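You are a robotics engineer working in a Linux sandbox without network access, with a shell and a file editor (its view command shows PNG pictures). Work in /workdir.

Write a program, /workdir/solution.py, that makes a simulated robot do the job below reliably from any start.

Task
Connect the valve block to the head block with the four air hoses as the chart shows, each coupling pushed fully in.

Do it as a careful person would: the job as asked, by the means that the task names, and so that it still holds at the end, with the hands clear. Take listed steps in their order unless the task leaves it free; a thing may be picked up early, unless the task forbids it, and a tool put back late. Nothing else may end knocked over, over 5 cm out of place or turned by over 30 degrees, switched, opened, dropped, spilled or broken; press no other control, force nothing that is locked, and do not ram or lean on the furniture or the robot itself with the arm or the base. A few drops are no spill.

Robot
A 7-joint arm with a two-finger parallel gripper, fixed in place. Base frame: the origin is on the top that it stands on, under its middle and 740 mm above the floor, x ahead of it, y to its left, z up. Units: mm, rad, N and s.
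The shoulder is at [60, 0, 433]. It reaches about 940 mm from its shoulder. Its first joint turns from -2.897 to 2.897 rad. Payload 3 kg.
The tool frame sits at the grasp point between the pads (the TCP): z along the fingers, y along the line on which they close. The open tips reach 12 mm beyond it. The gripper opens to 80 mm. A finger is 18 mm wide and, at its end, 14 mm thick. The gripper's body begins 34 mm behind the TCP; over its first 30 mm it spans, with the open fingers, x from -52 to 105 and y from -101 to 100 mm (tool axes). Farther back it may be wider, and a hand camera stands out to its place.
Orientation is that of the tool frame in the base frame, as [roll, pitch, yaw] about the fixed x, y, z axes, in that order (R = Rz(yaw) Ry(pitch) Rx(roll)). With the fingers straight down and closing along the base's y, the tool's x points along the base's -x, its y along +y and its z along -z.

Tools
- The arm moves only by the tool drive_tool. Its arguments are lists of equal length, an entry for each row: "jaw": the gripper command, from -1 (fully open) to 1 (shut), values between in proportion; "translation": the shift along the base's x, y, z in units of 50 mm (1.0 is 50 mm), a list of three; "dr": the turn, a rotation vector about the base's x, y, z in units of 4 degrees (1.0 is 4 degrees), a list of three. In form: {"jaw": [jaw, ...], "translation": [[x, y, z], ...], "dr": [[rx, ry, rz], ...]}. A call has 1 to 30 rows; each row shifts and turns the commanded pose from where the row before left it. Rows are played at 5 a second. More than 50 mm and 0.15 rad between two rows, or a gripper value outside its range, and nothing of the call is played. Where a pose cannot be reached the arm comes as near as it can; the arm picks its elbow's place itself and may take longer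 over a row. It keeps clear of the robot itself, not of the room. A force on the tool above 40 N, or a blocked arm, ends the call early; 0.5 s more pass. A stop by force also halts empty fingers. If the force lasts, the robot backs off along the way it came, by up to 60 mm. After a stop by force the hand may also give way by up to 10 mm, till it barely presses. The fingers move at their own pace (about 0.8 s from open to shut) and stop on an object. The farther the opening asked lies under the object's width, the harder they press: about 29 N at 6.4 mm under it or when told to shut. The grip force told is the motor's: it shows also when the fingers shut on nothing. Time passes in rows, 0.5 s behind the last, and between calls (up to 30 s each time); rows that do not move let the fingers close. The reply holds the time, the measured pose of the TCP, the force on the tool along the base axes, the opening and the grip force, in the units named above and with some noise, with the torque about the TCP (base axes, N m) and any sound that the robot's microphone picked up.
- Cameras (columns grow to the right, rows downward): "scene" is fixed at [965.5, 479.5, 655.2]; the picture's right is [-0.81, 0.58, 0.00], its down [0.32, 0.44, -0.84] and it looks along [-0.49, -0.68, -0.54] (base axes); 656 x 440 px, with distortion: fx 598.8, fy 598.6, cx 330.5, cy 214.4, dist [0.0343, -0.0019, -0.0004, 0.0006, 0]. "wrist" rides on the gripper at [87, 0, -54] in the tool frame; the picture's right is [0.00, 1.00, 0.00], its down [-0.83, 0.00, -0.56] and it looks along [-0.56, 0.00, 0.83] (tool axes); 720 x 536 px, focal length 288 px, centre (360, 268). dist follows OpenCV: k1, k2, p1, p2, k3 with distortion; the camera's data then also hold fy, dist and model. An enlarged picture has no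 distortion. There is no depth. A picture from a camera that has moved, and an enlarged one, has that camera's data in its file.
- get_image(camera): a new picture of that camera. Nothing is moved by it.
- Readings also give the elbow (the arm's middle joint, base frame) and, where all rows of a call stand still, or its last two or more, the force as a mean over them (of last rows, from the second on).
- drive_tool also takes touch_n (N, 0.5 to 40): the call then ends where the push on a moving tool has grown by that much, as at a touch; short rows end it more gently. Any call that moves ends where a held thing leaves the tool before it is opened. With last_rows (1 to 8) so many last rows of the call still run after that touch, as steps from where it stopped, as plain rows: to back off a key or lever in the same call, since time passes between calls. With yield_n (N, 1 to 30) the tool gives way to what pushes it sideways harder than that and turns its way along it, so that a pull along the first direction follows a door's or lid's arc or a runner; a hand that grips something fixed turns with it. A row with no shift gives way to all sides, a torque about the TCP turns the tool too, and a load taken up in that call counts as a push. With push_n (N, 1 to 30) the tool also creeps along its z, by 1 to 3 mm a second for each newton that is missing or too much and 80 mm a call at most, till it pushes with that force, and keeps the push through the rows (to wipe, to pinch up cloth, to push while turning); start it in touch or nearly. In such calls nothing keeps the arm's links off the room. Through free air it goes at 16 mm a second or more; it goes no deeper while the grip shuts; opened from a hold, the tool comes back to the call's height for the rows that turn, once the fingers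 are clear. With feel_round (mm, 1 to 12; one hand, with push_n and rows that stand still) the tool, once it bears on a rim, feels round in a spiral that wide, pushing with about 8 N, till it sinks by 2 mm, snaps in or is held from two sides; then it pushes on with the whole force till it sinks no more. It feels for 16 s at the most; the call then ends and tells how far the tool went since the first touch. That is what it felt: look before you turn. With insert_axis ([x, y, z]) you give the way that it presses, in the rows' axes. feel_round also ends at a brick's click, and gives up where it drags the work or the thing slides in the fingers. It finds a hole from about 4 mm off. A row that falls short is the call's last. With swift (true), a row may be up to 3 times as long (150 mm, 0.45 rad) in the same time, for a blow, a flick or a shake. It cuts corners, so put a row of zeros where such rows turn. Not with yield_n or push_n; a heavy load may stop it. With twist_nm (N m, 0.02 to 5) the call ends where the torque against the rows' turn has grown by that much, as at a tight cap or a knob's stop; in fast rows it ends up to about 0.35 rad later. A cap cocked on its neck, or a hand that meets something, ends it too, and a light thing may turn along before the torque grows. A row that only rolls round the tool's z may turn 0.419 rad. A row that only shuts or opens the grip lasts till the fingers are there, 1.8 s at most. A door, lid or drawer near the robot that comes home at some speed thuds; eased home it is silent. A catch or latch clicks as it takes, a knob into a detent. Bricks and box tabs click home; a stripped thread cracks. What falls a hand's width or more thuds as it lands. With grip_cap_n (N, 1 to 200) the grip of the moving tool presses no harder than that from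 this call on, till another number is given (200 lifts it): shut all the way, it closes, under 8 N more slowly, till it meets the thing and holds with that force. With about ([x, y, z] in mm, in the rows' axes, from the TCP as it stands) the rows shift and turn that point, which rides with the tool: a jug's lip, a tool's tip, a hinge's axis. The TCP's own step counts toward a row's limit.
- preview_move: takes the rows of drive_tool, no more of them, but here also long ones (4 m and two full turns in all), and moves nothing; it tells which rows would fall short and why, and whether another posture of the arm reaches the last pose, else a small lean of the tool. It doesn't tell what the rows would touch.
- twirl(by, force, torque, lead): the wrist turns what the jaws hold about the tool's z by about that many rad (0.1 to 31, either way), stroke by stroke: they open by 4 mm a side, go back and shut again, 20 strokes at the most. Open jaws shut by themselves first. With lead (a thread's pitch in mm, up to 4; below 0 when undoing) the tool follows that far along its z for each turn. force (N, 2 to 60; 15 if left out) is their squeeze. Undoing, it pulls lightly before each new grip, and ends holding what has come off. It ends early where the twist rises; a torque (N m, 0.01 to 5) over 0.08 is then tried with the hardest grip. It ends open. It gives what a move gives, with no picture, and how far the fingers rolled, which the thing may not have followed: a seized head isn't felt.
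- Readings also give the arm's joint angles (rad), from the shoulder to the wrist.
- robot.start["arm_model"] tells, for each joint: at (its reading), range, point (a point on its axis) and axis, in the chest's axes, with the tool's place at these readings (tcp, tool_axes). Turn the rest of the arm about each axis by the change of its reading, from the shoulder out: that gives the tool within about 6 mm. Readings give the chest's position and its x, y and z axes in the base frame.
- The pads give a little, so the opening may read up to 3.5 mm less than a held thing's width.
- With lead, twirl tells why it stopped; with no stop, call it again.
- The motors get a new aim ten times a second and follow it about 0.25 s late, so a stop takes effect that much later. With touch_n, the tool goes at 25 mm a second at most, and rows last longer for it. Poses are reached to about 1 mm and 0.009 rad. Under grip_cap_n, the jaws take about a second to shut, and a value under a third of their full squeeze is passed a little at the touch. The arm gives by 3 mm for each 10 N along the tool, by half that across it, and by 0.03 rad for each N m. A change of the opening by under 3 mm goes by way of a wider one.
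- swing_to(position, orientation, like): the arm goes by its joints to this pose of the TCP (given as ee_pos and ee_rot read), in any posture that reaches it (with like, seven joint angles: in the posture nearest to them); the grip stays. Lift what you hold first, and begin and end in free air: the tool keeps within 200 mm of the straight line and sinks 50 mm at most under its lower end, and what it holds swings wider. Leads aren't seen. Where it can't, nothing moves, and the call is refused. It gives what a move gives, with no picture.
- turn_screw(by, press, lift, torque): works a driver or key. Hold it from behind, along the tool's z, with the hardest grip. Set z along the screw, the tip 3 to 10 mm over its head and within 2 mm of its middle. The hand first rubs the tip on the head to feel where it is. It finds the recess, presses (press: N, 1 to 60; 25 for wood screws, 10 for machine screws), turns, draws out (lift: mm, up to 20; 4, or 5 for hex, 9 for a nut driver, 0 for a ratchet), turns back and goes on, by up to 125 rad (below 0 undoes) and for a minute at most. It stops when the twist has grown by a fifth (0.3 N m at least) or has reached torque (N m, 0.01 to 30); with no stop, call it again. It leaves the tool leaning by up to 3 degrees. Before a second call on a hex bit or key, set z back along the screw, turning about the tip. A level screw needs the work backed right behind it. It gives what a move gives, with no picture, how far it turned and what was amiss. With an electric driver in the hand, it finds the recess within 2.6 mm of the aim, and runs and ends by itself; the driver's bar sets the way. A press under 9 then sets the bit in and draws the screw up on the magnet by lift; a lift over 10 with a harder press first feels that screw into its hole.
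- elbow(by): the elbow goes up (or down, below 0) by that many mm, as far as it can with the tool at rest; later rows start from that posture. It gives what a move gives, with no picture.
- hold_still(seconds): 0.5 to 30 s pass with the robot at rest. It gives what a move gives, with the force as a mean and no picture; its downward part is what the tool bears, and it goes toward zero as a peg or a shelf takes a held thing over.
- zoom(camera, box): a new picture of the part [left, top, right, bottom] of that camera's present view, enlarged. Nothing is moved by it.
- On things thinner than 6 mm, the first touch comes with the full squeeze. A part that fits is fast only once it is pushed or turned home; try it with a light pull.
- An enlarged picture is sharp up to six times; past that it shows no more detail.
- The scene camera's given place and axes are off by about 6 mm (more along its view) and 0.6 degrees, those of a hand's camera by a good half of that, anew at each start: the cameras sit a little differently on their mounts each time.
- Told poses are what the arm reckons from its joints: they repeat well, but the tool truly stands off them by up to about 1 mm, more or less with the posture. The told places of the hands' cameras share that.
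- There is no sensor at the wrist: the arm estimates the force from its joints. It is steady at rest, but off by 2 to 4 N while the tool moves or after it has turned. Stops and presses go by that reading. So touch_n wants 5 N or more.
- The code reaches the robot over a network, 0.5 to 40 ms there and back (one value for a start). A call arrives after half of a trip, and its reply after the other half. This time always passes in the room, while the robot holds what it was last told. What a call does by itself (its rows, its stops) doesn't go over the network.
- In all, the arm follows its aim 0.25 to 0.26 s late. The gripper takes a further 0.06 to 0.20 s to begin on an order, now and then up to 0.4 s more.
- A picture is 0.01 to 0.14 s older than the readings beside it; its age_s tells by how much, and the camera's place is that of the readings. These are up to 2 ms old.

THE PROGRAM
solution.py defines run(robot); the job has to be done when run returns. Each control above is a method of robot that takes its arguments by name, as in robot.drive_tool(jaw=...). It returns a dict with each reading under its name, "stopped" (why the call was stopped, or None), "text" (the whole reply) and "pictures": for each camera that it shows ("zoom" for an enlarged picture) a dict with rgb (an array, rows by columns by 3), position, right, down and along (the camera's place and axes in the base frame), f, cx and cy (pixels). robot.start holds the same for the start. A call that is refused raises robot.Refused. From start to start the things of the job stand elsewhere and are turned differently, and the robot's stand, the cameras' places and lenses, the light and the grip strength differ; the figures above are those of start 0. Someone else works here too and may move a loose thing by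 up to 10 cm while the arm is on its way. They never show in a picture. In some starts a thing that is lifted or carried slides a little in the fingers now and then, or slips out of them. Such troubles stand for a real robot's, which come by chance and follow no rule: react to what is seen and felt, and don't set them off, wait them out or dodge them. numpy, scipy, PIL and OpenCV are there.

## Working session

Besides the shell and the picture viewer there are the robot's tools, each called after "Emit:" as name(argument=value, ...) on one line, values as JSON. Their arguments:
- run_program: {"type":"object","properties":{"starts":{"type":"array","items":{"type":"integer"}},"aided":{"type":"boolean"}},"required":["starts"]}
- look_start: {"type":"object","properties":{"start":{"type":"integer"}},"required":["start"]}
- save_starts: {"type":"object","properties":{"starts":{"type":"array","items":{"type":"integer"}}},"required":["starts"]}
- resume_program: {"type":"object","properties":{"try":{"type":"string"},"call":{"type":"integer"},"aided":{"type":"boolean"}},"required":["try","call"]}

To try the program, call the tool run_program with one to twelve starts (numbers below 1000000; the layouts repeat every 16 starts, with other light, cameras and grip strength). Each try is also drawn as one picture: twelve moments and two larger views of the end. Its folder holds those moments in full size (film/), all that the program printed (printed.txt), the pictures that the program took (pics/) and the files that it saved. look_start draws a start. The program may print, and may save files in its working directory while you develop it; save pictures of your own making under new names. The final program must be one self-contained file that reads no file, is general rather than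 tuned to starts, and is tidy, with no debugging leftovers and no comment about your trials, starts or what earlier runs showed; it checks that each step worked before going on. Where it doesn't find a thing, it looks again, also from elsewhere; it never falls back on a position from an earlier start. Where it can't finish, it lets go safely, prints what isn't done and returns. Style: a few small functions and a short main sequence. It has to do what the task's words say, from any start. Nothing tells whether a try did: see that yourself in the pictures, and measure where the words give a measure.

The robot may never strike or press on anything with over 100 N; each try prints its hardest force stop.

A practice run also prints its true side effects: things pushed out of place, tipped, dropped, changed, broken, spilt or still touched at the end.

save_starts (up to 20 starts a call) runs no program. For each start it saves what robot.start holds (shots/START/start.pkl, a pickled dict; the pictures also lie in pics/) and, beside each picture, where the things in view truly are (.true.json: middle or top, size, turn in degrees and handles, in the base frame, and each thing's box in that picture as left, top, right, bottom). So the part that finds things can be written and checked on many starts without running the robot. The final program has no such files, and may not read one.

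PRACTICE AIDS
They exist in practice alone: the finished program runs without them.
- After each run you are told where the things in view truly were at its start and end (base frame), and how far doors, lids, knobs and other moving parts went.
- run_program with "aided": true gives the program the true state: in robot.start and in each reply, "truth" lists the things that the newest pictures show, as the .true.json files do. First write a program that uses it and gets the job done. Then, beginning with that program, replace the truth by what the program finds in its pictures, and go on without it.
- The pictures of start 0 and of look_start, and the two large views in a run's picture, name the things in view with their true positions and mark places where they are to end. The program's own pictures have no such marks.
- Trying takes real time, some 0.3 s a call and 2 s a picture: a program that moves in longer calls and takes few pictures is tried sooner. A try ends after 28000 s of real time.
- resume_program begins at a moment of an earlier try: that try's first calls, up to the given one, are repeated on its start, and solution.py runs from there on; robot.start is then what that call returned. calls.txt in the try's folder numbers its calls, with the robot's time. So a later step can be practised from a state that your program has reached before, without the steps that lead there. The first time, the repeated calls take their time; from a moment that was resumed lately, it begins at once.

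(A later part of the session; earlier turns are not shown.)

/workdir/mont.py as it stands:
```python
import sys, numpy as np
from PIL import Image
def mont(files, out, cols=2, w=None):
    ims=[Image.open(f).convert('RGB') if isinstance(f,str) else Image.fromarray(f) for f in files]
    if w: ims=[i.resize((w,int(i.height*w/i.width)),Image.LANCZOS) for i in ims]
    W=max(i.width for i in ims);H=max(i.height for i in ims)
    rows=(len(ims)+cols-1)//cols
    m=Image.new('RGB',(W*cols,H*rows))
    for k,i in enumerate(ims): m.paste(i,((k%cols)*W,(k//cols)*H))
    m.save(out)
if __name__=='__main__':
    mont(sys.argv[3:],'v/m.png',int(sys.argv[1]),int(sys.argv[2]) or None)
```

```bash
cd /workdir && cat src/c_survey.py src/d_hoses.py
```

```text
# ---------------------------------------------------------------- blocks and chart

def best_match(picture, pattern, feature, step, rectangles):
    """Score, place and rectangle index of the pattern's best match on any of the rectangles."""
    found = []
    for index, (middle, right, down, *size) in enumerate(rectangles):
        view = feature(picture.flat(middle, right, down, *size, step))
        scores = cv2.matchTemplate(view, np.float32(pattern), cv2.TM_CCOEFF_NORMED)
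        _, score, _, spot = cv2.minMaxLoc(np.where(scores < 0.999, scores, 0))
        x, y = (spot - (np.array(scores.shape[::-1]) - 1) / 2) * step
        found.append((score, middle + x * right + y * down, index))
    return max(found, key=lambda match: match[0])


def whiteness(rgb):
    return rgb.min(axis=2)


def warmth(rgb):
    return (rgb[..., 0] - rgb[..., 2]) / (rgb.sum(axis=2) + 60)


def match_blocks(picture, around, reach, angles, step):
    """Score and frame of the best match for the two blocks' white and black top labels."""
    u, n = raster(240, 32, step)
    label = (abs(abs(u) - 120) < 100) & (abs(n) < BLOCK_FACE)
    pattern = np.dstack([np.where(label, np.where(n > -6, 130, 65), 60), np.where(label, 0, 50)])
    planes = [(around + BLOCK_TOP * UP, heading(a), heading(a + 90 * DEG), 240 + reach, 32 + reach)
              for a in angles]
    score, place, index = best_match(picture, pattern, lambda rgb: np.dstack([whiteness(rgb), 300 * warmth(rgb)]),
                                     step, planes)
    return score, Frame(*place[:2], angles[index])


def station(frame, place, yaw, pitch):
    """The tool's pose at this place, yaw and pitch (degrees) in the frame."""
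    return outward(frame.at(*place)), attitude(frame.angle + yaw * DEG, pitch * DEG)


def view_from(arm, frame, place, yaw, pitch):
    arm.go(station(frame, place, yaw, pitch), rest=1)
    return arm.picture()


def find_blocks(arm):
    """Sweep the table from high up; confirm each likely match from straight above it."""
    arm.shift((420 - arm.aim[0][2]) * UP)
    for angle in np.array([15, 50, -20, 85, -55]) * DEG:
        sector = Frame(*(SHOULDER + 420 * heading(angle))[:2], angle)
        picture = view_from(arm, sector, (0, 0, 450), 270, 30)
        _, guess = match_blocks(picture, sector.origin, 420, np.arange(0, 360, 3) * DEG, 4)
        if 250 < np.linalg.norm(guess.origin - SHOULDER) < 620:
            picture = view_from(arm, guess, (0, 30, 340), 270, 25)
            score, blocks = match_blocks(picture, guess.origin, 40, guess.angle + np.arange(-5, 5.1, 0.5) * DEG, 2)
            if score > 0.6:
                return blocks
    raise Setback("the blocks were not found")


def spot_ports(picture, blocks, reach):
    """The pixel of each port whose ring this picture shows."""
    radius = np.hypot(*raster(13, 13, 0.25))
    ring = cv2.GaussianBlur(np.float32((radius > 6) & (radius < 10.5)), (0, 0), 2)
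    for port in range(len(PORTS)):
        place = port_place(blocks, port)
        if unit(picture.eye - place) @ blocks.n > 0.25:
            score, place, _ = best_match(picture, ring, warmth, 0.25, [(place, blocks.u, UP, 13 + reach, 13 + reach)])
            if score > 0.8:
                yield port, picture.project(place)


def fit_ports(shots, blocks):
    """The blocks' frame and the camera's mount that explain the ports in all these shots."""
    def errors(x):
        frame, pictures = Frame(*x[:3]), [Picture(shot, x[3:], 1) for shot in shots]
        misses = [(pictures[i].project(port_place(frame, port)) - pixel) / 0.7 for i, port, pixel in seen]
        return np.r_[np.ravel(misses), x[3:6] / 4, x[6:] / 0.007]

    x = np.r_[blocks.origin[:2], blocks.angle, np.zeros(6)]
    for reach in (20, 4):
        seen = [(i, *spot) for i, shot in enumerate(shots)
                for spot in spot_ports(Picture(shot, x[3:], 1), Frame(*x[:3]), reach)]
        x = least_squares(errors, x, loss="soft_l1", x_scale="jac").x
    if len(seen) < 14 or np.median(abs(errors(x))) > 1.5:
        raise Setback("the ports were not found")
    return Frame(*x[:3]), x[3:]


def measure_blocks(arm, blocks):
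    """Look at the ports from all sides: that fixes their places and the camera's corrections."""
    views = (((0, 170, 110), 270, 55), ((50, 120, 120), 350, 0), ((-30, 120, 120), 170, 0),
             ((120, 70, 120), 100, 0), ((-40, 70, 120), 100, 0))
    pictures = [view_from(arm, blocks, *view) for view in views]
    blocks, arm.mount = fit_ports([picture.shot for picture in pictures], blocks)
    return blocks


def match_chart(picture, blocks):
    """Score and frame of the best match for the chart's table, behind the blocks."""
    def search(frames, reach, step):
        x, y = raster(200, 110, step)
        off_row = np.min([abs(122 - y - row) for row in CHART_ROWS], axis=0)
        in_name = np.any([abs(x - middle) < half for middle, half in CHART_NAMES], axis=0)
        pattern = off_row > np.where(in_name, 19, np.where(abs(x) < 150, 5, -1))
        score, place, index = best_match(picture, pattern, whiteness, step,
                                         [(*chart_face(frame, 0, 122), 200 + reach, 110) for frame in frames])
        frame = frames[index]
        return score, Frame(*frame.at(frame.local(place)[0], 0, 0)[:2], frame.angle)

    def around(frame, offsets, turns):
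        return [Frame(*frame.at(0, n, 0)[:2], frame.angle + turn * DEG) for n in offsets for turn in turns]

    _, chart = search(around(blocks, range(-420, -90, 10), range(-24, 25, 4)), 300, 5)
    return search(around(chart, range(-10, 11, 2), range(-4, 5)), 12, 2.5)


def lettering(ink):
    """The light lettering in a grey patch, cut to its outline and scaled to one size."""
    strokes = cv2.threshold(np.uint8(cv2.normalize(ink, None, 0, 255, cv2.NORM_MINMAX)), 0, 1, cv2.THRESH_OTSU)[1]
    x, y, w, h = cv2.boundingRect(cv2.medianBlur(strokes, 3))
    sized = cv2.resize(ink[y:y + h + 1, x:x + w + 1], (64, 24), interpolation=cv2.INTER_AREA)
    sized = cv2.GaussianBlur(sized, (0, 0), 1.2)
    return unit((sized - sized.mean()).ravel())


def port_labels(picture, blocks):
    """The lettering over each port; what a hose covers counts as blank."""
    labels = []
    for u in PORTS:
        rgb = picture.flat(blocks.at(u, 8, BLOCK_TOP), -blocks.u, blocks.n, 23, 11, 0.4)
        covered = cv2.dilate(sum(coloured(rgb, colour) for colour in HUES), np.ones((9, 9))) > 0
        ink = cv2.morphologyEx(rgb.mean(axis=2), cv2.MORPH_BLACKHAT, np.ones((15, 15)))
        labels.append(lettering(np.where(covered, 0, ink)))
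    return np.array(labels)


def read_chart(picture, chart, labels):
    """The two ports of each hose colour: the chart's names are matched to the ports' labels."""
    names = np.array([lettering(whiteness(picture.flat(*chart_face(chart, x, row), half - 4, 16, 0.6)))
                      for row in CHART_ROWS for x, half in CHART_NAMES])
    likeness = names @ labels.T
    ports = linear_sum_assignment(likeness, maximize=True)[1]
    bars = [picture.flat(*chart_face(chart, -30, row), 90, 4, 1) for row in CHART_ROWS]
    colours = [max(HUES, key=lambda colour: coloured(bar, colour).sum()) for bar in bars]
    plan = {colour: sorted(pair) for colour, pair in zip(colours, ports.reshape(-1, 2).tolist())}
    sound = len(plan) == len(HUES) and all(PORTS[a] > 0 > PORTS[b] for a, b in plan.values())
    return plan if sound and np.median(likeness[range(len(ports)), ports]) > 0.6 else None


def study_chart(arm, blocks):
    """Where the chart stands and what it says. The labels' white sets the colour balance."""
    for u in (30, 130, -20):
        picture = view_from(arm, blocks, (u, 30, 190), 270, 25)
        white = np.median(picture.flat(blocks.at(0, 8, BLOCK_TOP), blocks.u, blocks.n, 210, 11, 1), axis=(0, 1))
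        picture.gains = arm.gains = white.mean() / white
        labels = port_labels(picture, blocks)
        picture = view_from(arm, blocks, (u, 80, 260), 270, 70)
        score, chart = match_chart(picture, blocks)
        plan = read_chart(picture, chart, labels) if score > 0.55 else None
        if plan:
            return chart, plan
    raise Setback("the chart could not be read")


# ---------------------------------------------------------------- hoses and couplings

Piece = namedtuple("Piece", "middle axis radius")     # a sleeve (axis toward its stem) or a bit of hose
Hose = namedtuple("Hose", "line sleeves")             # points along the hose, and its couplings


def across(axis):
    """The level and the upward direction at right angles to an axis."""
    side = unit(np.cross(axis, UP) + [1e-9, 0, 0])
    return np.array([side, np.cross(side, axis)])


def sample(image, pixels):
    return cv2.remap(image, np.float32(pixels), None, cv2.INTER_LINEAR)


def outlines(eye, middles, axes):
    """The rims and flanks of supposed couplings as seen from the eye: points, tangents and weights."""
    angles = np.arange(9, 360, 18) * DEG
    spokes = np.einsum("ak,knc->nac", np.c_[np.cos(angles), np.sin(angles)], across(axes))
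    middles, axes = middles[:, None], axes[:, None]
    endwise, sidewise = ((eye - middles) * axes).sum(axis=2), ((eye - middles) * spokes).sum(axis=2)
    for along, radius, *slopes in RIMS:
        facing = [(endwise - along) * np.sin(slope * DEG) + (sidewise - radius) * np.cos(slope * DEG) for slope in slopes]
        visible = np.where(np.minimum(*facing) > 0, np.minimum(np.minimum(*facing) / 20, 0.6), np.maximum(*facing) > 0)
        yield middles + along * axes + radius * spokes, np.roll(spokes, 5, axis=1), visible * np.sqrt(radius)
    flank = unit(np.cross(axes, eye - middles))
    for side, (along, radius) in product((-1, 1), FLANKS):
        yield middles + along * axes + side * radius * flank, axes, np.full_like(endwise, np.sqrt(radius))


def outline_contrast(picture, image, middles, axes, gap):
    """For each supposed coupling, how clearly the picture shows its outlines."""
    image = cv2.GaussianBlur(image, (0, 0), max(0.6 * gap / picture.pixel_size(middles[0]), 1.0))
    points, tangents, weights = map(np.hstack, zip(*outlines(picture.eye, middles, axes)))
    aside = gap * unit(np.cross(tangents, picture.eye - points))
    step = distance(sample(image, picture.project(points + aside)), sample(image, picture.project(points - aside)))
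    return np.mean((np.arctan(step / (0.6 + gap)) - 0.3) * weights, axis=1)


def fit_sleeve(picture, colour, guess, shifts, tilts):
    """The coupling in a close-up, or None. It may be off the guess by about each of the shifts and tilts."""
    def search(first_gap, pitch):
        best = chance.normal(size=(100, len(shifts) + len(tilts)))
        best[:, -1] = pitch + 0.3 * best[:, -1]
        for gap in np.geomspace(first_gap, 0.12, 13):
            tries = chance.multivariate_normal(best.mean(axis=0), 1.8 * np.cov(best.T), 600)
            middles = guess.middle + tries[:, :len(shifts)] @ shifts
            axes = unit(guess.axis + tries[:, len(shifts):] @ tilts)
            scores = outline_contrast(picture, image, middles, axes, gap) - 0.005 * gap * (tries ** 2).sum(axis=1)
            top = np.argsort(scores)[-30:]
            best = tries[top]
        return scores[top].mean(), Piece(middles[top].mean(axis=0), unit(axes[top].mean(axis=0)), guess.radius)

    chance, shades = np.random.default_rng(0), np.sqrt(np.float32(picture.shot["rgb"]))
    image = np.dstack([shades - 0.5 * shades.mean(axis=2, keepdims=True), picture.mask(colour)])
    global LAST
    LAST, sleeve = max(map(search, (1.5, 0.5, 0.7, 0.7, 0.9, 0.9), (0, 0, -1, 1, -2, 2)), key=lambda found: found[0])
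    skin = picture.flat(sleeve.middle, across(sleeve.axis)[0], sleeve.axis, 6, SLEEVE_HALF, 0.5)
    return sleeve if coloured(skin, colour).mean() > 0.4 else None


def crests(pictures, masks, blur, window, slack):
    """Points in space, with their strengths, where the blurred masks have a crest in two views or more."""
    images = [cv2.GaussianBlur(np.float32(mask), (0, 0), blur * p.f / p.eye[2]) for p, mask in zip(pictures, masks)]
    heights, found = np.arange(HOSE_RADIUS, 110, 1.5), [np.zeros((0, 4))]
    for picture, image in zip(pictures, images):
        rows, columns = np.nonzero((image > 0.4) & (image >= slack * cv2.dilate(image, np.ones((window, window)))))
        if 0 < len(rows) < 30000:
            rays = picture.rays(np.c_[columns, rows])[:, None]
            points = picture.eye + rays * ((heights - picture.eye[2]) / rays[..., 2])[..., None]
            support = np.array([sample(i, p.project(points)) for p, i in zip(pictures, images) if p is not picture])
            best = np.arange(len(rows)), (support.sum(axis=0) - 0.002 * heights).argmax(axis=1)
            found.append(np.c_[points[best], np.minimum(support.max(axis=0)[best], image[rows, columns])])
    found = np.vstack(found)
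    return found[found[:, 3] > 0.4]


def orient_sleeve(pictures, masks, middle):
    """How much the pictures look like a coupling at this place, and the coupling."""
    axes = np.array([attitude(yaw * DEG, pitch * DEG)[:, 0] for yaw in range(0, 360, 3) for pitch in range(-60, 45, 4)])
    along, aside, weights = np.transpose(MARKS)
    points = middle + along[:, None] * axes[:, None] + aside[:, None] * across(axes)[0][:, None]
    seen = [sample(cv2.GaussianBlur(np.float32(mask), (0, 0), 1.2), p.project(points)) for p, mask in zip(pictures, masks)]
    scores = np.sort(np.array(seen) @ weights, axis=0)[1:].mean(axis=0) / weights.clip(0).sum() - 0.15 * abs(axes[:, 2])
    axis = axes[scores.argmax()]
    lowest = SLEEVE_RADIUS + SLEEVE_HALF * abs(axis[2])
    return scores.max(), Piece(np.r_[middle[:2], max(middle[2], lowest)], axis, SLEEVE_RADIUS)


def bridged(points):
    """A hose's points, thinned and smoothed, with its hidden stretches filled in."""
    tree, cells = cKDTree(points), np.unique(np.round(points / 4), axis=0) * 4
    line = np.reshape([points[near].mean(axis=0) for near in tree.query_ball_point(cells, 5) if len(near) > 4], (-1, 3))
    links = minimum_spanning_tree(distance(line[:, None], line)).tocoo()
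    return np.vstack([line] + [np.linspace(line[a], line[b], int(gap / 2))
                               for a, b, gap in zip(links.row, links.col, links.data) if 6 < gap < 70])


def find_hose(pictures, colour, is_open_space):
    """A hose's centre line and sleeves, from several pictures taken from above."""
    masks = [picture.mask(colour) for picture in pictures]
    line, bulges = crests(pictures, masks, 2, 3, 0.96)[:, :3], crests(pictures, masks, 7, 13, 1)
    votes = (distance(bulges[:, None, :3], bulges[:, :3]) < 9) @ (bulges[:, 3] - 0.4)
    line, bulges, middles = line[is_open_space(line)], bulges[np.argsort(-votes), :3], []
    for bulge in bulges[is_open_space(bulges)]:
        if all(distance(bulge, middle) > 20 for middle in middles):
            middles.append(np.median(bulges[distance(bulges, bulge) < 12], axis=0))
    rated = sorted((orient_sleeve(pictures, masks, middle) for middle in middles[:8]), key=lambda pair: -pair[0])
    global RATED
    RATED = rated
    sleeves = [sleeve for score, sleeve in rated[:2] if score > 0.3]
    for sleeve in sleeves:
        line = line[distance(line, sleeve.middle) > 24]
    return Hose(bridged(line), sleeves)
```

```bash
cd /workdir && cat src/e_plan.py src/f_act.py
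```

```text
# ---------------------------------------------------------------- room for the hand

def box_gap(points, low, high):
    """Distance of each point from a box; below zero inside it."""
    outside = np.maximum(np.subtract(low, points), np.subtract(points, high))
    return np.linalg.norm(np.maximum(outside, 0), axis=-1) + np.minimum(outside.max(axis=-1), 0)


def hand_boxes(opening):
    """Fingers, gripper body, wrist and camera as boxes in the tool frame."""
    half = opening / 2
    parts = [(-9, 9, half + 14, -7, 12), (-10, 10, half + 21, -18, -7), (-10, 10, half + 26, -34, -18),
             (-18, 18, 92, -45, -34), (-22, 22, 101, -108, -45), (-52, -22, 17, -84, -46),
             (76, 112, 13, -83, -50), (22, 100, 13, -108, -75), (-50, 50, 50, -190, -108)]
    return [((back, -side, top), (front, side, bottom)) for back, front, side, top, bottom in parts]


@lru_cache
def hand_points(opening):
    """Points on the hand's surface, in the tool frame."""
    shells = []
    for low, high in hand_boxes(opening):
        grid = np.array(list(product(*[np.linspace(a, b, int((b - a) / 9) + 2) for a, b in zip(low, high)])))
        shells.append(grid[box_gap(grid, low, high) > -0.1])
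    return np.vstack(shells)


class Scene:
    """The blocks, the chart and the hoses, as last seen."""

    def __init__(self, blocks, chart):
        self.blocks, self.chart, self.hoses = blocks, chart, {}
        self.plugged, self.spans = {}, dict.fromkeys(HUES, 0.0)     # colour by port, greatest span by colour

    def update(self, pictures):
        score, chart = match_chart(pictures[-1], self.blocks)
        self.chart = chart if score > 0.55 else self.chart
        self.hoses = {colour: find_hose(pictures, colour, self.is_open_space) for colour in HUES}
        for colour, hose in self.hoses.items():
            ends = np.array([sleeve.middle for sleeve in hose.sleeves])
            if len(ends) == 2:
                self.spans[colour] = max(self.spans[colour], distance(*ends))
                self.plugged = {port: name for port, name in self.plugged.items()
                                if name != colour or distance(ends, seat(self.blocks, port)).min() < 25}

    def anchors(self, colour):
        """Where this hose is plugged in."""
        return [seat(self.blocks, port) for port, name in self.plugged.items() if name == colour]

    def loose_sleeves(self, colour):
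        """The couplings of this colour that are not plugged in, from the head block's end on."""
        loose = [sleeve for sleeve in self.hoses[colour].sleeves
                 if all(distance(sleeve.middle, anchor) > 25 for anchor in self.anchors(colour))]
        return sorted(loose, key=lambda sleeve: sleeve.middle @ self.blocks.u)

    def is_open_space(self, points):
        u, n, _ = self.chart.local(points).T
        return ((abs(u) > 215) | (n > -5)) & (distance(points, self.blocks.origin) < 650)

    def is_clear(self, pose, opening, margin=0.5):
        """Whether the hand is clear of the table, the blocks and the chart."""
        points = pose[0] + hand_points(opening) @ pose[1].T
        foot, right, down = chart_face(self.chart, 0, 0)
        on_chart = (points - foot) @ np.array([right, -down, np.cross(down, right)]).T
        on_blocks = self.blocks.local(points)
        gaps = (points[:, 2], box_gap(on_chart, (-210, 0, -200), (210, 300, 0)) - 7.5,
                box_gap(on_blocks, (-220, -BLOCK_FACE, 0), (220, BLOCK_FACE, BLOCK_TOP - 1.5)) - 1.5,
                box_gap(on_blocks, (-240, -BLOCK_FACE, 0), (240, BLOCK_FACE, 36)) - 1.5)
        return np.min(gaps) > margin

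    def has_room(self, pose, opening, colour, piece):
        """Whether the hand is also clear of the robot's plate and of all hose but the piece to take."""
        points = pose[0] + hand_points(opening) @ pose[1].T
        if box_gap(points, (-200, -130, 70), (150, 130, 100)).min() < 5 or not self.is_clear(pose, opening):
            return False
        for name, hose in self.hoses.items():
            cores = [sleeve.middle + s * sleeve.axis for sleeve in hose.sleeves for s in range(-16, 21, 4)]
            for points, radius in ((hose.line[::3], HOSE_RADIUS), (np.reshape(cores, (-1, 3)), SLEEVE_RADIUS)):
                reach = distance(points, piece.middle)
                points = (points[(reach < 160) & ((reach > 70) | (name != colour))] - pose[0]) @ pose[1]
                if any((box_gap(points, *box) < radius + 1).any() for box in hand_boxes(opening)):
                    return False
        return True


Grasp = namedtuple("Grasp", "pose opening held")      # held: the piece in the tool frame
REAR_HOLD = Piece(np.array([9, 0, 7.5]), np.array([1.0, 0, 0]), SLEEVE_RADIUS)


def in_tool(piece, pose):
    return Piece((piece.middle - pose[0]) @ pose[1] * [1, 0, 1], unit(piece.axis @ pose[1] * [1, 0, 1]), piece.radius)


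def in_room(held, pose):
    return Piece(pose[0] + pose[1] @ held.middle, pose[1] @ held.axis, held.radius)


def cramp(pose):
    """How much nearer to the robot the wrist is than the arm likes."""
    return max(0, 280 - np.hypot(*(backed(pose, 250)[0] - SHOULDER)[:2]))


def free_grasps(scene, colour, piece):
    """The ways to take a piece between the fingers that leave the hand room, plainest first."""
    rated = []
    for flip, skew, pitch, back, above, play in product((0, 180), (0, -18, 18), (0, 10, 20, 30, -10),
                                                        (5, 11, 0), (3, 6.3, 9.3), (11, 5)):
        axes = attitude(bearing(piece.axis) + (flip + skew) * DEG, pitch * DEG)
        position = piece.middle - back * piece.axis + above * across(piece.axis)[1]
        position[2] = max(position[2], abs(axes[2]) @ [9, 0, 12] + 1 + piece.radius / 7)
        cost = flip / 4 + 2 * abs(skew) + abs(pitch) + abs(back - 5) + above ** 2 / 4 - 2 * play + cramp((position, axes)) / 2
        if position[2] - piece.middle[2] < 10.6:
            rated.append((cost, Grasp((position, axes), 2 * piece.radius + play + abs(skew) / 3, in_tool(piece, (position, axes)))))
    for _, grasp in sorted(rated, key=lambda pair: pair[0]):
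        if scene.has_room(grasp.pose, grasp.opening, colour, piece) and scene.is_clear(backed(grasp.pose, 30), grasp.opening):
            yield grasp


def seated_pose(blocks, port, held, lean):
    """The tool's pose with the held coupling fully in the port, the hand leaning away from the robot."""
    up = np.cos(lean) * UP + np.sin(lean) * blocks.u
    held_up = -across(held.axis)[1]
    axes = Rotation.align_vectors([-blocks.n, up], [held.axis, held_up])[0].as_matrix()
    return seat(blocks, port) - axes @ held.middle, axes


def way_in(blocks, seated):
    """The poses over the port, in front of it and in it."""
    front = (seated[0] + STAND_OFF * blocks.n, seated[1])
    return backed(front, (front[0][2] - CARRY_HEIGHT) / front[1][2, 2]), front, seated


def sweep(scene, colour, port, above):
    """The detour, if the other end is plugged in, that draws all of the hose out before the blocks."""
    side = np.sign(PORTS[port])
    for anchor in scene.anchors(colour):
        aside = side * np.sqrt(max(scene.spans[colour] - 85, 300) ** 2 - 155 ** 2)
        place = anchor + aside * scene.blocks.u + 155 * scene.blocks.n + (CARRY_HEIGHT - PORT_HEIGHT) * UP
        yield outward(place), Rotation.from_rotvec(side * 45 * DEG * UP).as_matrix() @ above[1]


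def least_lean(arm, blocks, port):
    """The smallest lean with which the arm can plug this port."""
    for lean in np.array([*range(0, 30, 6), *range(30, 46)]) * DEG:
        seated = seated_pose(blocks, port, REAR_HOLD, lean)
        if (lean > 10 * DEG or not cramp(seated)) and arm.reaches(*way_in(blocks, seated)):
            return lean
    raise Setback("a port is out of reach")


def grasp_for_port(arm, scene, colour, sleeve, port, lean):
    """A grasp that also suits the port and brings the hose round without a twist, if there is one."""
    def suits(grasp):
        seated = seated_pose(scene.blocks, port, grasp.held, lean)
        turn = (unwound(*grasp.pose)[6] - unwound(*seated)[6]) * np.sign(PORTS[port])
        return turn > -120 * DEG and scene.is_clear(seated, 26)

    return first_in_reach(arm, filter(suits, free_grasps(scene, colour, sleeve)))


def first_in_reach(arm, grasps):
    tried = []
    for grasp in grasps:
        if not any(np.allclose(grasp.pose[1], axes) for axes in tried):
            if arm.reaches(backed(grasp.pose, 55), grasp.pose):
                return grasp
            tried.append(grasp.pose[1])
    return None


def handles(hose, sleeve):
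    """Bits of the hose to move it by, nearest to the sleeve first."""
    reach = distance(hose.line, sleeve.middle)
    for step in range(45, 420, 20):
        ring = hose.line[abs(reach - step) < 4]
        near = hose.line[distance(hose.line, ring[len(ring) // 2]) < 14] if len(ring) else []
        if len(near) > 12:
            middle = np.median(near, axis=0)
            if all(distance(middle, other.middle) > 38 for other in hose.sleeves):
                axis = np.linalg.svd((near - middle) * [1, 1, 0], full_matrices=False)[2][0]
                yield Piece(middle, axis * np.sign(axis @ (sleeve.middle - middle)), HOSE_RADIUS)


def open_shifts(scene, colour, sleeve):
    """Shifts that would lay a coupling where the hand has room, the short and roomy ones first."""
    def is_open(place):
        u, n, _ = scene.blocks.local(place)
        pose = (place + 6.3 * UP, attitude(bearing(sleeve.axis)))
        return (abs(u) < 380 and n < 180 and 240 < distance(place, SHOULDER) < 760
                and scene.has_room(pose, 26, colour, sleeve._replace(middle=place)))

    x, y = raster(200, 240, 10)
    shifts = x[..., None] * scene.blocks.u + y[..., None] * scene.blocks.n
    places = sleeve.middle * [1, 1, 0] + SLEEVE_RADIUS * UP + shifts
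    margin = 10 * cv2.distanceTransform(np.uint8(np.apply_along_axis(is_open, 2, places)), cv2.DIST_L2, 3)
    crosses = scene.blocks.local(places)[..., 1] * scene.blocks.local(sleeve.middle)[1] < 0
    cost = abs(np.hypot(x, y) - 30) + 120 * (crosses & (colour not in scene.plugged.values())) - 5 * np.minimum(margin, 40)
    return shifts[margin > 0][np.argsort(cost[margin > 0])]


def clearing_move(arm, scene, colour, sleeve):
    """A grasp on the hose and a shift that bring a hemmed-in coupling into the open without pulling on a port."""
    anchors = scene.anchors(colour)
    for handle in handles(scene.hoses[colour], sleeve):
        grasp = first_in_reach(arm, free_grasps(scene, colour, handle))
        if grasp:
            (position, axes), length = grasp.pose, distance(handle.middle, sleeve.middle)
            lifted = Piece(handle.middle + length * handle.axis, handle.axis, sleeve.radius) if length < 100 else sleeve
            for shift in open_shifts(scene, colour, lifted):
                slack = all(distance(position + shift, anchor) < distance(position, anchor) for anchor in anchors)
                if slack and scene.is_clear((position + shift, axes), grasp.opening):
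                    return grasp, shift
    raise Setback(f"there is no room to take the {colour} hose")


# ---------------------------------------------------------------- the steps of the job

def look_over(arm, scene, turn):
    """See the scene anew from four places high above the table; they differ from turn to turn."""
    views = [(place + 25 * heading(2.4 * turn), 270, pitch) for place, pitch in
             (((170, 100, 330), 25), ((-50, 80, 330), 25), ((40, -20, 330), 25), ((130, -20, 330), 48))]
    position, axes = arm.aim
    arm.move((outward(position), axes), (outward(position) + max(0, 170 - position[2]) * UP, axes))
    arm.untwist(station(scene.blocks, *views[0]))
    scene.update([view_from(arm, scene.blocks, *view) for view in views])
    arm.untwist(arm.aim)
    arm.go(station(scene.blocks, (130, 0, 170), 270, 0))


def hover_over(arm, grasp):
    arm.opening = grasp.opening
    hover = backed(grasp.pose, 55)
    if distance(arm.aim[0], hover[0]) > 30 or np.trace(arm.aim[1].T @ hover[1]) < 2.8:
        arm.travel((outward(backed(grasp.pose, 110)[0]), hover[1]))
    arm.settle(hover, 25)


def take(arm, grasp):
    """Go down on a piece and shut the fingers on it."""
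    hover_over(arm, grasp)
    if not arm.move(grasp.pose, step=6, touch_n=12) and distance(arm.aim[0], grasp.pose[0]) > 3:
        raise Setback("the hand met something on its way down")
    width = 2 * grasp.held.radius
    if not width - 4 < arm.grip(0 if grasp.held.radius > HOSE_RADIUS else 2) < width + 1.5:
        raise Setback("the fingers did not get hold")


def look_closely(arm, colour, sleeve):
    """The coupling's exact place, from a close-up with the hand over it."""
    tilts = across(sleeve.axis) * [[0.08], [0.12]]
    seen = fit_sleeve(arm.close_up(sleeve.middle), colour, sleeve, 2.5 * np.eye(3), tilts)
    if not seen:
        raise Setback(f"the {colour} coupling is not where it was")
    return seen


def measure_hold(arm, colour, held):
    """Where the coupling sits in the fingers."""
    pose = arm.pose()
    guess = in_room(held, pose)
    shifts, side = (pose[1] * [3, 0.6, 2]).T, pose[1][:, 1]
    tilts = np.array([0.015 * side, 0.15 * np.cross(guess.axis, side)])
    seen = fit_sleeve(arm.close_up(guess.middle + 8 * guess.axis), colour, guess, shifts, tilts)
    if not seen or arm.reply["grip_width"] < 12:
        raise Setback(f"the {colour} coupling has slipped")
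    return in_tool(seen, pose)


def push_home(arm, blocks, deep_enough):
    """Push the coupling into the port and try it with a light pull; True if it has latched."""
    unloaded = arm.force()
    arm.move(arm.aim, rest=2, push_n=18, feel_round=4, insert_axis=(-blocks.n).tolist())
    home = arm.aim = arm.pose()
    fully_in = "snap" in arm.reply["text"] or (home[0] - deep_enough) @ blocks.n < 0
    for pull in (4, 2, 2):
        arm.shift(pull * blocks.n, step=2, rest=2)
        if (arm.pose()[0] - home[0]) @ blocks.n < 3.5 and (unloaded - arm.force()) @ blocks.n > 5.5:
            arm.shift(-3 * blocks.n)
            return fully_in
    return False


def plug_in(arm, scene, colour, held, port, lean):
    """Bring the held coupling before the port, measure how it is held and push it home; True if it has latched."""
    blocks = scene.blocks
    above, front, seated = way_in(blocks, seated_pose(blocks, port, held, lean))
    arm.travel(*sweep(scene, colour, port, above), above, step=25)
    for tries_left in (3, 2, 1, 0):
        arm.go(front, step=6, rest=1, touch_n=16)
        held = measure_hold(arm, colour, held)
        _, front, seated = way_in(blocks, seated_pose(blocks, port, held, lean))
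        if not tries_left or not scene.is_clear(seated, 26, -1):
            arm.go(above, step=15)
            return False
        arm.settle((seated[0] + (STEM + 3) * blocks.n, seated[1]), 8)
        if push_home(arm, blocks, seated[0] + blocks.n):
            return True


def let_go(arm):
    arm.grip(27)
    arm.move(backed(arm.aim, max(0, CARRY_HEIGHT - arm.aim[0][2])), step=20)


def lay_down(arm):
    """Lower what the fingers hold till it is borne, open them and draw back."""
    if arm.opening < 10 and arm.reply["grip_width"] > 3:
        arm.shift((16 - arm.aim[0][2]) * UP, step=6, touch_n=8)
    let_go(arm)


def bring_into_open(arm, scene, colour, sleeve):
    grasp, shift = clearing_move(arm, scene, colour, sleeve)
    take(arm, grasp)
    arm.go(backed(grasp.pose, 55), step=15)
    arm.shift(shift, step=10, touch_n=12)
    lay_down(arm)


def press_in(arm, blocks, port, lean):
    """Push home a coupling that was left standing in its port; True if it has latched."""
    pose = seated_pose(blocks, port, REAR_HOLD, lean)
    take(arm, Grasp(pose, 27, REAR_HOLD))
    return push_home(arm, blocks, pose[0] + blocks.n)


def connect(arm, scene, colour, port, lean):
    """Plug a loose coupling into the port, or first move it to where the hand can take it."""
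    loose = scene.loose_sleeves(colour)
    if not loose:
        raise Setback(f"no loose {colour} coupling is in sight")
    sleeve = loose[0]
    if distance(sleeve.middle, seat(scene.blocks, port) + 3 * scene.blocks.n) < 10:
        latched = press_in(arm, scene.blocks, port, lean)
    else:
        grasp = grasp_for_port(arm, scene, colour, sleeve, port, lean)
        if grasp:
            hover_over(arm, grasp)
            sleeve = look_closely(arm, colour, sleeve)
            grasp = grasp_for_port(arm, scene, colour, sleeve, port, lean)
        if not grasp:
            return bring_into_open(arm, scene, colour, sleeve)
        take(arm, grasp)
        arm.go(backed(grasp.pose, 55), step=15)
        latched = plug_in(arm, scene, colour, grasp.held, port, lean)
        if not latched:
            arm.travel(backed(grasp.pose, 55), step=25)
    if not latched:
        raise Setback(f"the {colour} coupling did not latch")
    scene.plugged[port] = colour
    let_go(arm)


def is_covered(scene, colour, others):
    """Whether one of the other hoses lies over this one."""
    line = scene.hoses[colour].line
    for other in (scene.hoses[name].line for name in others if name != colour):
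        gap, nearest = cKDTree(line[:, :2]).query(other[:, :2])
        close = gap < 15
        if close.sum() > 10 and np.median(other[close, 2] - line[nearest[close], 2]) > 2.5:
            return True
    return False


def next_port(scene, todo, leans):
    """Finish a begun hose; else take the port where the hand leans over its neighbours, else the uppermost, foremost hose."""
    colours = list(todo.values())

    def urgency(port):
        colour = todo[port]
        return (colours.count(colour) == 1, max(leans[port], 15 * DEG), not is_covered(scene, colour, colours),
                np.sum(scene.blocks.local(scene.hoses[colour].line)[:, 1]) / (len(scene.hoses[colour].line) + 1), port)

    return max(todo, key=urgency)


def run(robot):
    arm = Arm(robot)
    try:
        blocks = measure_blocks(arm, find_blocks(arm))
        chart, plan = study_chart(arm, blocks)
        wanted = {port: colour for colour, ports in plan.items() for port in ports}
        leans = {port: least_lean(arm, blocks, port) for port in wanted}
    except Setback as setback:
        print("No hose is connected:", setback)
        return
    scene = Scene(blocks, chart)
    for turn in range(MAX_TURNS):
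        try:
            look_over(arm, scene, turn)
            todo = {port: colour for port, colour in wanted.items() if port not in scene.plugged}
            if not todo:
                print("All four hoses are connected.")
                return
            port = next_port(scene, todo, leans)
            connect(arm, scene, todo[port], port, leans[port])
        except Setback as setback:
            print("Trying again:", setback)
            lay_down(arm)
    print("Couplings not plugged in:", *(colour for port, colour in wanted.items() if port not in scene.plugged))
```

View /workdir/start0/pics/000_scene.png

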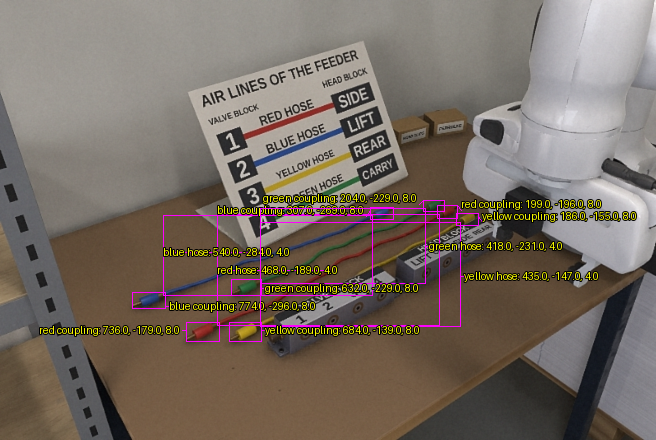

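```bash
cd /workdir && ls runs | tail -30 && cat scn.py && cat t_over.py && cat top.py && cat dv.sh && cat ed.py && cat calls.py
```

```text
008_start14
008_start15
008_start4
008_start6
008_start7
008_start9
009_start0
009_start11
009_start7
010_start0
010_start11
010_start7
011_start0
011_start11
011_start7
012_start0
012_start1
012_start11
012_start2
012_start5
012_start7
013_start13
013_start3
013_start4
013_start6
013_start8
013_start9
014_start13
014_start9
015_start13
import sys
from sol_core import *
from replay import Log
from mont import mont
def scene_at(run,call):
    L=Log(run); b,ch=L.frames(); c=min((c for c,_ in L.kept('scene',True)),key=lambda c:abs(c-call))
    pics=[L.pic(k) for k in [x for x in L.calls if x<=c][-4:]]
    sc=Scene(b,ch); sc.update(pics); return L,sc,pics
COL=dict(red=(255,120,120),blue=(0,255,255),green=(150,255,150),yellow=(255,255,200))
if __name__=='__main__':
    ims=[]
    for a in sys.argv[3:]:
        run,call,u,n,h=a.split(':'); L,sc,pics=scene_at(run,int(call)); b=sc.blocks; u,n,h=float(u),float(n),float(h); st=2*h/500
        im=pics[2].flat(b.at(u,n,5),-b.u,b.n,h,h*.7,st); im=np.uint8((im*(75/np.median(im))).clip(0,255)).copy()
        px=lambda p:(int(250-(b.local(p)[0]-u)/st),int(175+(b.local(p)[1]-n)/st))
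        for c,H in sc.hoses.items():
            for p in H.line: cv2.circle(im,px(p),1,COL[c],-1)
            for s in H.sleeves: cv2.arrowedLine(im,px(s.middle),px(s.middle+27*s.axis),(255,255,255),1)
        ims.append(im)
    mont(ims,'v/m.png',int(sys.argv[1]),int(sys.argv[2]))
import sys,time
from multiprocessing import Pool
import sol_core
from sol_core import *
from replay import Log
cv2.setNumThreads(1)
def one(run):
    L=Log(run); b,ch=L.frames(); out=[]; E=[]; FS=[]
    for c,_ in L.kept('scene',True):
        ks=[x for x in L.calls if x<=c][-4:]; pics=[L.pic(k) for k in ks]; sc=Scene(b,ch)
        for col in HUES:
            T=[]
            for k in ks:
                for t in L.couplings(k,col):
                    if all(distance(np.array(t['centre']),o['centre'])>12 for o in T): T.append(t)
            H=find_hose(pics,col,sc.is_open_space)
            for q,s in sol_core.RATED:
                t=min(T,key=lambda t:distance(s.middle,t['centre'])); e=s.middle+s.axis-t['centre']; took=any(s is x for x in H.sleeves)
                if np.linalg.norm(e)<11:
                    dy=(bearing(s.axis)/DEG-t['yaw'])%180-90 if abs(t['tilt']-90)<3 else 0; dp=np.arcsin(s.axis[2])/DEG-t['tilt']+90
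                    E.append([*e,dy,dp,q])
                    if abs(dy)>12 or abs(dp)>16 or not took: out.append(f"{run[2:]}:{c} {col[0]} {b.local(s.middle).round()} q{q:.2f} dy {dy:.0f} dp {dp:.0f} {took}")
                else:
                    FS.append(q)
                    if took: out.append(f"{run[2:]}:{c} {col[0]} FALSE {b.local(s.middle).round()} q{q:.2f} off {e.round()}")
            for t in T:
                if all(distance(s.middle,t['centre'])>12 for q,s in sol_core.RATED): out.append(f"{run[2:]}:{c} {col[0]} MISSED {b.local(np.array(t['centre'])).round()}")
    return out,E,FS
if __name__=='__main__':
    R=Pool(2).map(one,sys.argv[1:],1); O=sum((r[0] for r in R),[]); print(len(O)); print('\n'.join(' '.join(o.split()) for o in O[:45])); E=np.array(sum((r[1] for r in R),[]))
    print(len(E),E.mean(0).round(2),E.std(0).round(2),np.percentile(E[:,5],[0,1,5,20]).round(2),'false',np.sort(sum((r[2] for r in R),[]))[-8:].round(2))
import sys
from sol_core import *
from replay import Log
from mont import mont
ims=[]
for a in sys.argv[3:]:
    if 'start' in a: L=Log(a); b=L.frames()[0]; sc=[c for c,_ in L.kept('scene',True)]; name=a[9:]; continue
    for c in (sc if a=='all' else [min(sc,key=lambda c:abs(c-int(a)))]):
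        k=[x for x in L.calls if x<=c][-4]; w=int(sys.argv[2])
        im=L.pic(k).flat(b.at(40,-30,20),-b.u,b.n,370,250,740/w); im=np.uint8((im*(75/np.median(im))).clip(0,255)).copy()
        cv2.putText(im,f'{name}:{c}',(4,14),0,.5,(255,255,255),1); ims.append(im)
mont(ims,'v/m.png',int(sys.argv[1]))
#!/bin/bash
# dv.sh run from to
awk -v a=$2 -v b=$3 '{match($0,/\[[0-9]+/); n=substr($0,RSTART+1,RLENGTH-1)+0; if(n>=a&&n<=b) print}' /workdir/runs/$1/dev.txt | sed 's/  */ /g; s/ drive_tool\]/]/; s/grasp_for_port/grasp/; s/look_closely/close/; s/measure_hold/hold/; s/look_over/over/; s/\[ /[/g' | cut -c1-${4:-190}
def sub(path, old, new):
    s=open(path).read(); assert s.count(old)==1,(path,old,s.count(old)); open(path,'w').write(s.replace(old,new))
def between(path,a,b,new):
    s=open(path).read(); i=s.index(a); j=s.index(b,i) if b else len(s); open(path,'w').write(s[:i]+new+s[j:])
A,B,C,D,E,F,DEV=['/workdir/src/'+n for n in('a_base.py','b_arm.py','c_survey.py','d_hoses.py','e_plan.py','f_act.py','dev.py')]
import sys, pickle, numpy as np
from scipy.spatial.transform import Rotation as R
log=pickle.load(open(f'/workdir/runs/{sys.argv[1]}/log.pkl','rb'))
for c,n,k,r in log:
    if k is not None and int(sys.argv[2])<=c<=int(sys.argv[3]):
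        if n=='preview_move': print(c,n,r['text'][:200]); continue
        if 'ee_pos' not in r or n in('zoom','get_image'): print(c,n); continue
        e=R.from_euler('xyz',r['ee_rot']).as_matrix()@np.diag([1,-1,-1]); e=R.from_matrix(e).as_euler('ZXY',degrees=True).round()*[1,1,-1]
        print(c,n[:5],len(k.get('jaw',[])),{a:b for a,b in k.items() if a not in('jaw','translation','dr','insert_axis')} or '',r['time'],r['ee_pos'],e,'F',r.get('mean force',r['force']),'w',r['grip_width'],np.round(r['joint angles'],2) if len(sys.argv)>4 else '')
```

```bash
cd /workdir && cat replay.py && diff src_012/d_hoses.py src/d_hoses.py; cat t_mask.py; time OMP_NUM_THREADS=1 python3 t_over.py 012_start0 012_start1 013_start4 013_start6
```

```text
import pickle, glob, numpy as np
from PIL import Image
class Log:
    def __init__(s, run):
        s.dir = f'/workdir/runs/{run}'; s.log = pickle.load(open(s.dir + '/log.pkl', 'rb'))
        files = sorted(f for f in glob.glob(s.dir + '/pics/*.png') if '/000_' not in f)
        s.shots = [(c, r) for c, n, k, r in s.log if k is not None and 'shot' in r]
        files = files[len(files) - len(s.shots):]
        s.files = dict(zip([c for c, r in s.shots], files)); s.calls = [c for c, r in s.shots]
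    def kept(s, key, all=False):
        v = [(c, r) for c, n, k, r in s.log if n == key]
        return v if all else v[-1][1]
    def rec(s, call): return dict(s.shots)[call]
    def shot(s, call): return dict(s.rec(call)['shot'], rgb=np.array(Image.open(s.files[call]).convert('RGB')))
    def pic(s, call):
        from sol_core import Picture
        return Picture(s.shot(call), s.kept('cal')[1], s.kept('gains'))
    def frames(s):
        from sol_core import Frame
        return Frame(*s.kept('cal')[0]), Frame(*s.kept('chart'))
    def couplings(s, call, colour): return [t for t in s.rec(call).get('truth', []) if t['name'] == colour + ' coupling']
68c68
<         rows, columns = np.nonzero((image > 0.45) & (image >= slack * cv2.dilate(image, np.ones((window, window)))))
---
>         rows, columns = np.nonzero((image > 0.4) & (image >= slack * cv2.dilate(image, np.ones((window, window)))))
76c76,97
<     return found[found[:, 3] > 0.45]
---
>     return found[found[:, 3] > 0.4]
> 
> 
> def orient_sleeve(pictures, masks, middle):
>     """How much the pictures look like a coupling at this place, and the coupling."""
>     axes = np.array([attitude(yaw * DEG, pitch * DEG)[:, 0] for yaw in range(0, 360, 3) for pitch in range(-60, 45, 4)])
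>     along, aside, weights = np.transpose(MARKS)
>     points = middle + along[:, None] * axes[:, None] + aside[:, None] * across(axes)[0][:, None]
>     seen = [sample(cv2.GaussianBlur(np.float32(mask), (0, 0), 1.2), p.project(points)) for p, mask in zip(pictures, masks)]
>     scores = np.sort(np.array(seen) @ weights, axis=0)[1:].mean(axis=0) / weights.clip(0).sum() - 0.15 * abs(axes[:, 2])
>     axis = axes[scores.argmax()]
>     lowest = SLEEVE_RADIUS + SLEEVE_HALF * abs(axis[2])
>     return scores.max(), Piece(np.r_[middle[:2], max(middle[2], lowest)], axis, SLEEVE_RADIUS)
> 
> 
> def bridged(points):
>     """A hose's points, thinned and smoothed, with its hidden stretches filled in."""
>     tree, cells = cKDTree(points), np.unique(np.round(points / 4), axis=0) * 4
>     line = np.reshape([points[near].mean(axis=0) for near in tree.query_ball_point(cells, 5) if len(near) > 4], (-1, 3))
>     links = minimum_spanning_tree(distance(line[:, None], line)).tocoo()
>     return np.vstack([line] + [np.linspace(line[a], line[b], int(gap / 2))
>                                for a, b, gap in zip(links.row, links.col, links.data) if 6 < gap < 70])
83,84c104,105
<     votes = (distance(bulges[:, None, :3], bulges[:, :3]) < 9) @ (bulges[:, 3] - 0.45)
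<     line, bulges, sleeves = line[is_open_space(line)], bulges[np.argsort(-votes), :3], []
---
>     votes = (distance(bulges[:, None, :3], bulges[:, :3]) < 9) @ (bulges[:, 3] - 0.4)
>     line, bulges, middles = line[is_open_space(line)], bulges[np.argsort(-votes), :3], []
86,92c107,112
<         middle = bulges[distance(bulges, bulge) < 12].mean(axis=0)
<         away = middle - line[abs(distance(line, middle) - 34) < 10]
<         is_end = len(away) > 5 and np.linalg.norm(away.mean(axis=0)) > 22
<         if is_end and len(sleeves) < 2 and all(distance(middle, sleeve.middle) > 20 for sleeve in sleeves):
<             axis = unit(np.median(away, axis=0))
<             middle[2] = max(middle[2], SLEEVE_RADIUS + SLEEVE_HALF * abs(axis[2]))
<             sleeves.append(Piece(middle, axis, SLEEVE_RADIUS))
---
>         if all(distance(bulge, middle) > 20 for middle in middles):
>             middles.append(np.median(bulges[distance(bulges, bulge) < 12], axis=0))
>     rated = sorted((orient_sleeve(pictures, masks, middle) for middle in middles[:8]), key=lambda pair: -pair[0])
>     global RATED
>     RATED = rated
>     sleeves = [sleeve for score, sleeve in rated[:2] if score > 0.3]
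95,96c115
<     return Hose(line[cKDTree(line).query_ball_point(line, 4, return_length=True) > 4], sleeves)
< 
---
>     return Hose(bridged(line), sleeves)
import sys
from sol_core import *
from replay import Log
from mont import mont
ims=[]
for a in sys.argv[1:]:
    run,call,col,u,n,z=a.split(':'); L=Log(run); b=L.frames()[0]
    for k in [x for x in L.calls if x<=int(call)][-4:]:
        p=L.pic(k); c=p.project(b.at(float(u),float(n),float(z))); M=np.array([[3,0,150-3*c[0]],[0,3,120-3*c[1]]])
        im=cv2.warpAffine(np.uint8((p.shot['rgb']*p.gains).clip(0,255)),M,(300,240)); m=cv2.warpAffine(p.mask(col),M,(300,240),flags=0)
        cv2.drawContours(im,cv2.findContours(m,cv2.RETR_LIST,cv2.CHAIN_APPROX_NONE)[0],-1,(255,255,255),1); ims.append(im)
mont(ims,'v/m.png',4,300)
37
2_start0:100 y FALSE [-185. 81. 24.] q0.70 off [ 6. 47. -2.]
2_start0:100 y [95. 39. 26.] q0.62 dy 6 dp 16 False
2_start0:119 y FALSE [-187. 82. 20.] q0.64 off [ 5. 48. -6.]
2_start0:119 y [96. 35. 22.] q0.64 dy 6 dp 0 False
2_start0:169 y FALSE [-187. 85. 23.] q0.63 off [ 3. 49. -3.]
2_start0:169 y [96. 41. 26.] q0.51 dy 47 dp 0 False
2_start0:232 y FALSE [-186. 81. 26.] q0.69 off [ 5. 47. -0.]
2_start0:232 y [95. 39. 27.] q0.61 dy 11 dp 12 False
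2_start0:279 y FALSE [-188. 80. 24.] q0.73 off [ 4. 46. -2.]
2_start0:279 y [96. 36. 24.] q0.62 dy 5 dp 0 False
2_start0:309 y FALSE [-186. 81. 24.] q0.70 off [ 6. 47. -2.]
2_start0:309 y [94. 37. 25.] q0.67 dy 9 dp -1 False
2_start1:98 y FALSE [-191. 81. 25.] q0.66 off [-0. 47. -0.]
2_start1:98 y [95. 39. 25.] q0.64 dy 3 dp 0 False
2_start1:127 y FALSE [-192. 77. 26.] q0.70 off [-1. 42. -0.]
2_start1:127 y [95. 34. 24.] q0.67 dy 3 dp 0 False
2_start1:157 y FALSE [-193. 84. 22.] q0.62 off [-2. 49. -3.]
2_start1:157 y MISSED [97. 34. 26.]
2_start1:186 y FALSE [-191. 77. 27.] q0.70 off [-0. 42. 1.]
2_start1:186 y MISSED [97. 34. 26.]
2_start1:215 y FALSE [-191. 90. 25.] q0.51 off [-0. 53. -1.]
2_start1:215 y [93. 44. 28.] q0.37 dy 6 dp 0 False
2_start1:236 y FALSE [-192. 88. 24.] q0.50 off [-1. 51. -2.]
2_start1:236 y MISSED [97. 34. 26.]
2_start1:256 y FALSE [-192. 83. 25.] q0.59 off [-1. 48. -1.]
2_start1:256 y MISSED [97. 34. 26.]
3_start4:187 g FALSE [-76. 66. 46.] q0.61 off [20. 33. 20.]
3_start4:187 g [-96. 41. 26.] q0.60 dy 6 dp 20 False
3_start4:324 y FALSE [-194. 73. 24.] q0.60 off [-3. 40. -2.]
3_start4:324 y [93. 38. 26.] q0.55 dy -0 dp 0 False
3_start4:354 y FALSE [-191. 79. 26.] q0.75 off [-0. 46. -0.]
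3_start4:354 y [94. 36. 24.] q0.61 dy -0 dp 0 False
3_start6:417 b FALSE [16. 4. 44.] q0.45 off [ 63. -30. 17.]
3_start6:417 b [211. 195. 9.] q0.42 dy 0 dp 5 False
3_start6:446 g FALSE [48. 39. 14.] q0.45 off [ -0. 5. -13.]
3_start6:446 g MISSED [48. 34. 26.]
3_start6:467 g MISSED [48. 34. 26.]
434 [0.01 0.38 1.06 0.24 1.48 0.87] [1.59 1.26 1.55 2.95 2.84 0.1 ] [0.37 0.56 0.67 0.82] false [0.7  0.7  0.7  0.7  0.7  0.7  0.73 0.75]
real	0m32.617s
user	1m1.720s
sys	0m1.298s
```

```bash
cd /workdir && python3 top.py 5 360 012_start0 all && ./dv.sh 012_start0 0 999 150 | grep -E "grasp|clearing|PRINT" | cut -c1-90
```

```text
[39] grasp: yellow 7 [3.5 10. ] 8.8 open 27.0
[45] grasp: yellow 7 [3.3 10. ] 10.0 open 27.0
[70] grasp: yellow 2 [0.8 9.3] -5.7 open 33.0
[75] grasp: yellow 2 [0.5 9.3] -2.8 open 27.0
[100] grasp: red 6 none
[101] clearing_move: [-186. -108. 13.] by [60. 20. 0.]
[120] grasp: red 6 [11. 6.] 0.6 open 27.0
[125] grasp: red 6 [11. 5.7] 0.1 open 27.0
[150] grasp: red 0 none
[151] clearing_move: [183. -109. 13.] by [10. 30. 0.]
[170] grasp: red 0 [4. 4.2] 15.8 open 27.0
[175] grasp: red 0 [3.9 4.4] 17.5 open 27.0
[201] grasp: green 5 [5.2 5.3] -3.7 open 27.0
[206] grasp: green 5 [5. 5.4] 0.1 open 27.0
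[233] grasp: green 3 [3. 5.] 28.2 open 27.0
[237] grasp: green 3 [3.8 4.4] 18.5 open 27.0
[266] PRINT Trying again: the green coupling did not latch
[280] grasp: green 3 [10.4 5.6] 0.9 open 33.0
[284] grasp: green 3 [10.5 7.2] -1.2 open 33.0
[310] grasp: blue 4 [6. 6.] -12.6 open 33.0
[314] grasp: blue 4 [6.3 8.3] -9.9 open 33.0
[332] PRINT Trying again: a pose is out of reach
[336] PRINT Trying again: a pose is out of reach
[340] PRINT Trying again: a pose is out of reach
[344] PRINT Trying again: a pose is out of reach
[348] PRINT Trying again: a pose is out of reach
[352] PRINT Trying again: a pose is out of reach
[356] PRINT Trying again: a pose is out of reach
[360] PRINT Trying again: a pose is out of reach
[362] PRINT Not done: {1: 'blue'}
```

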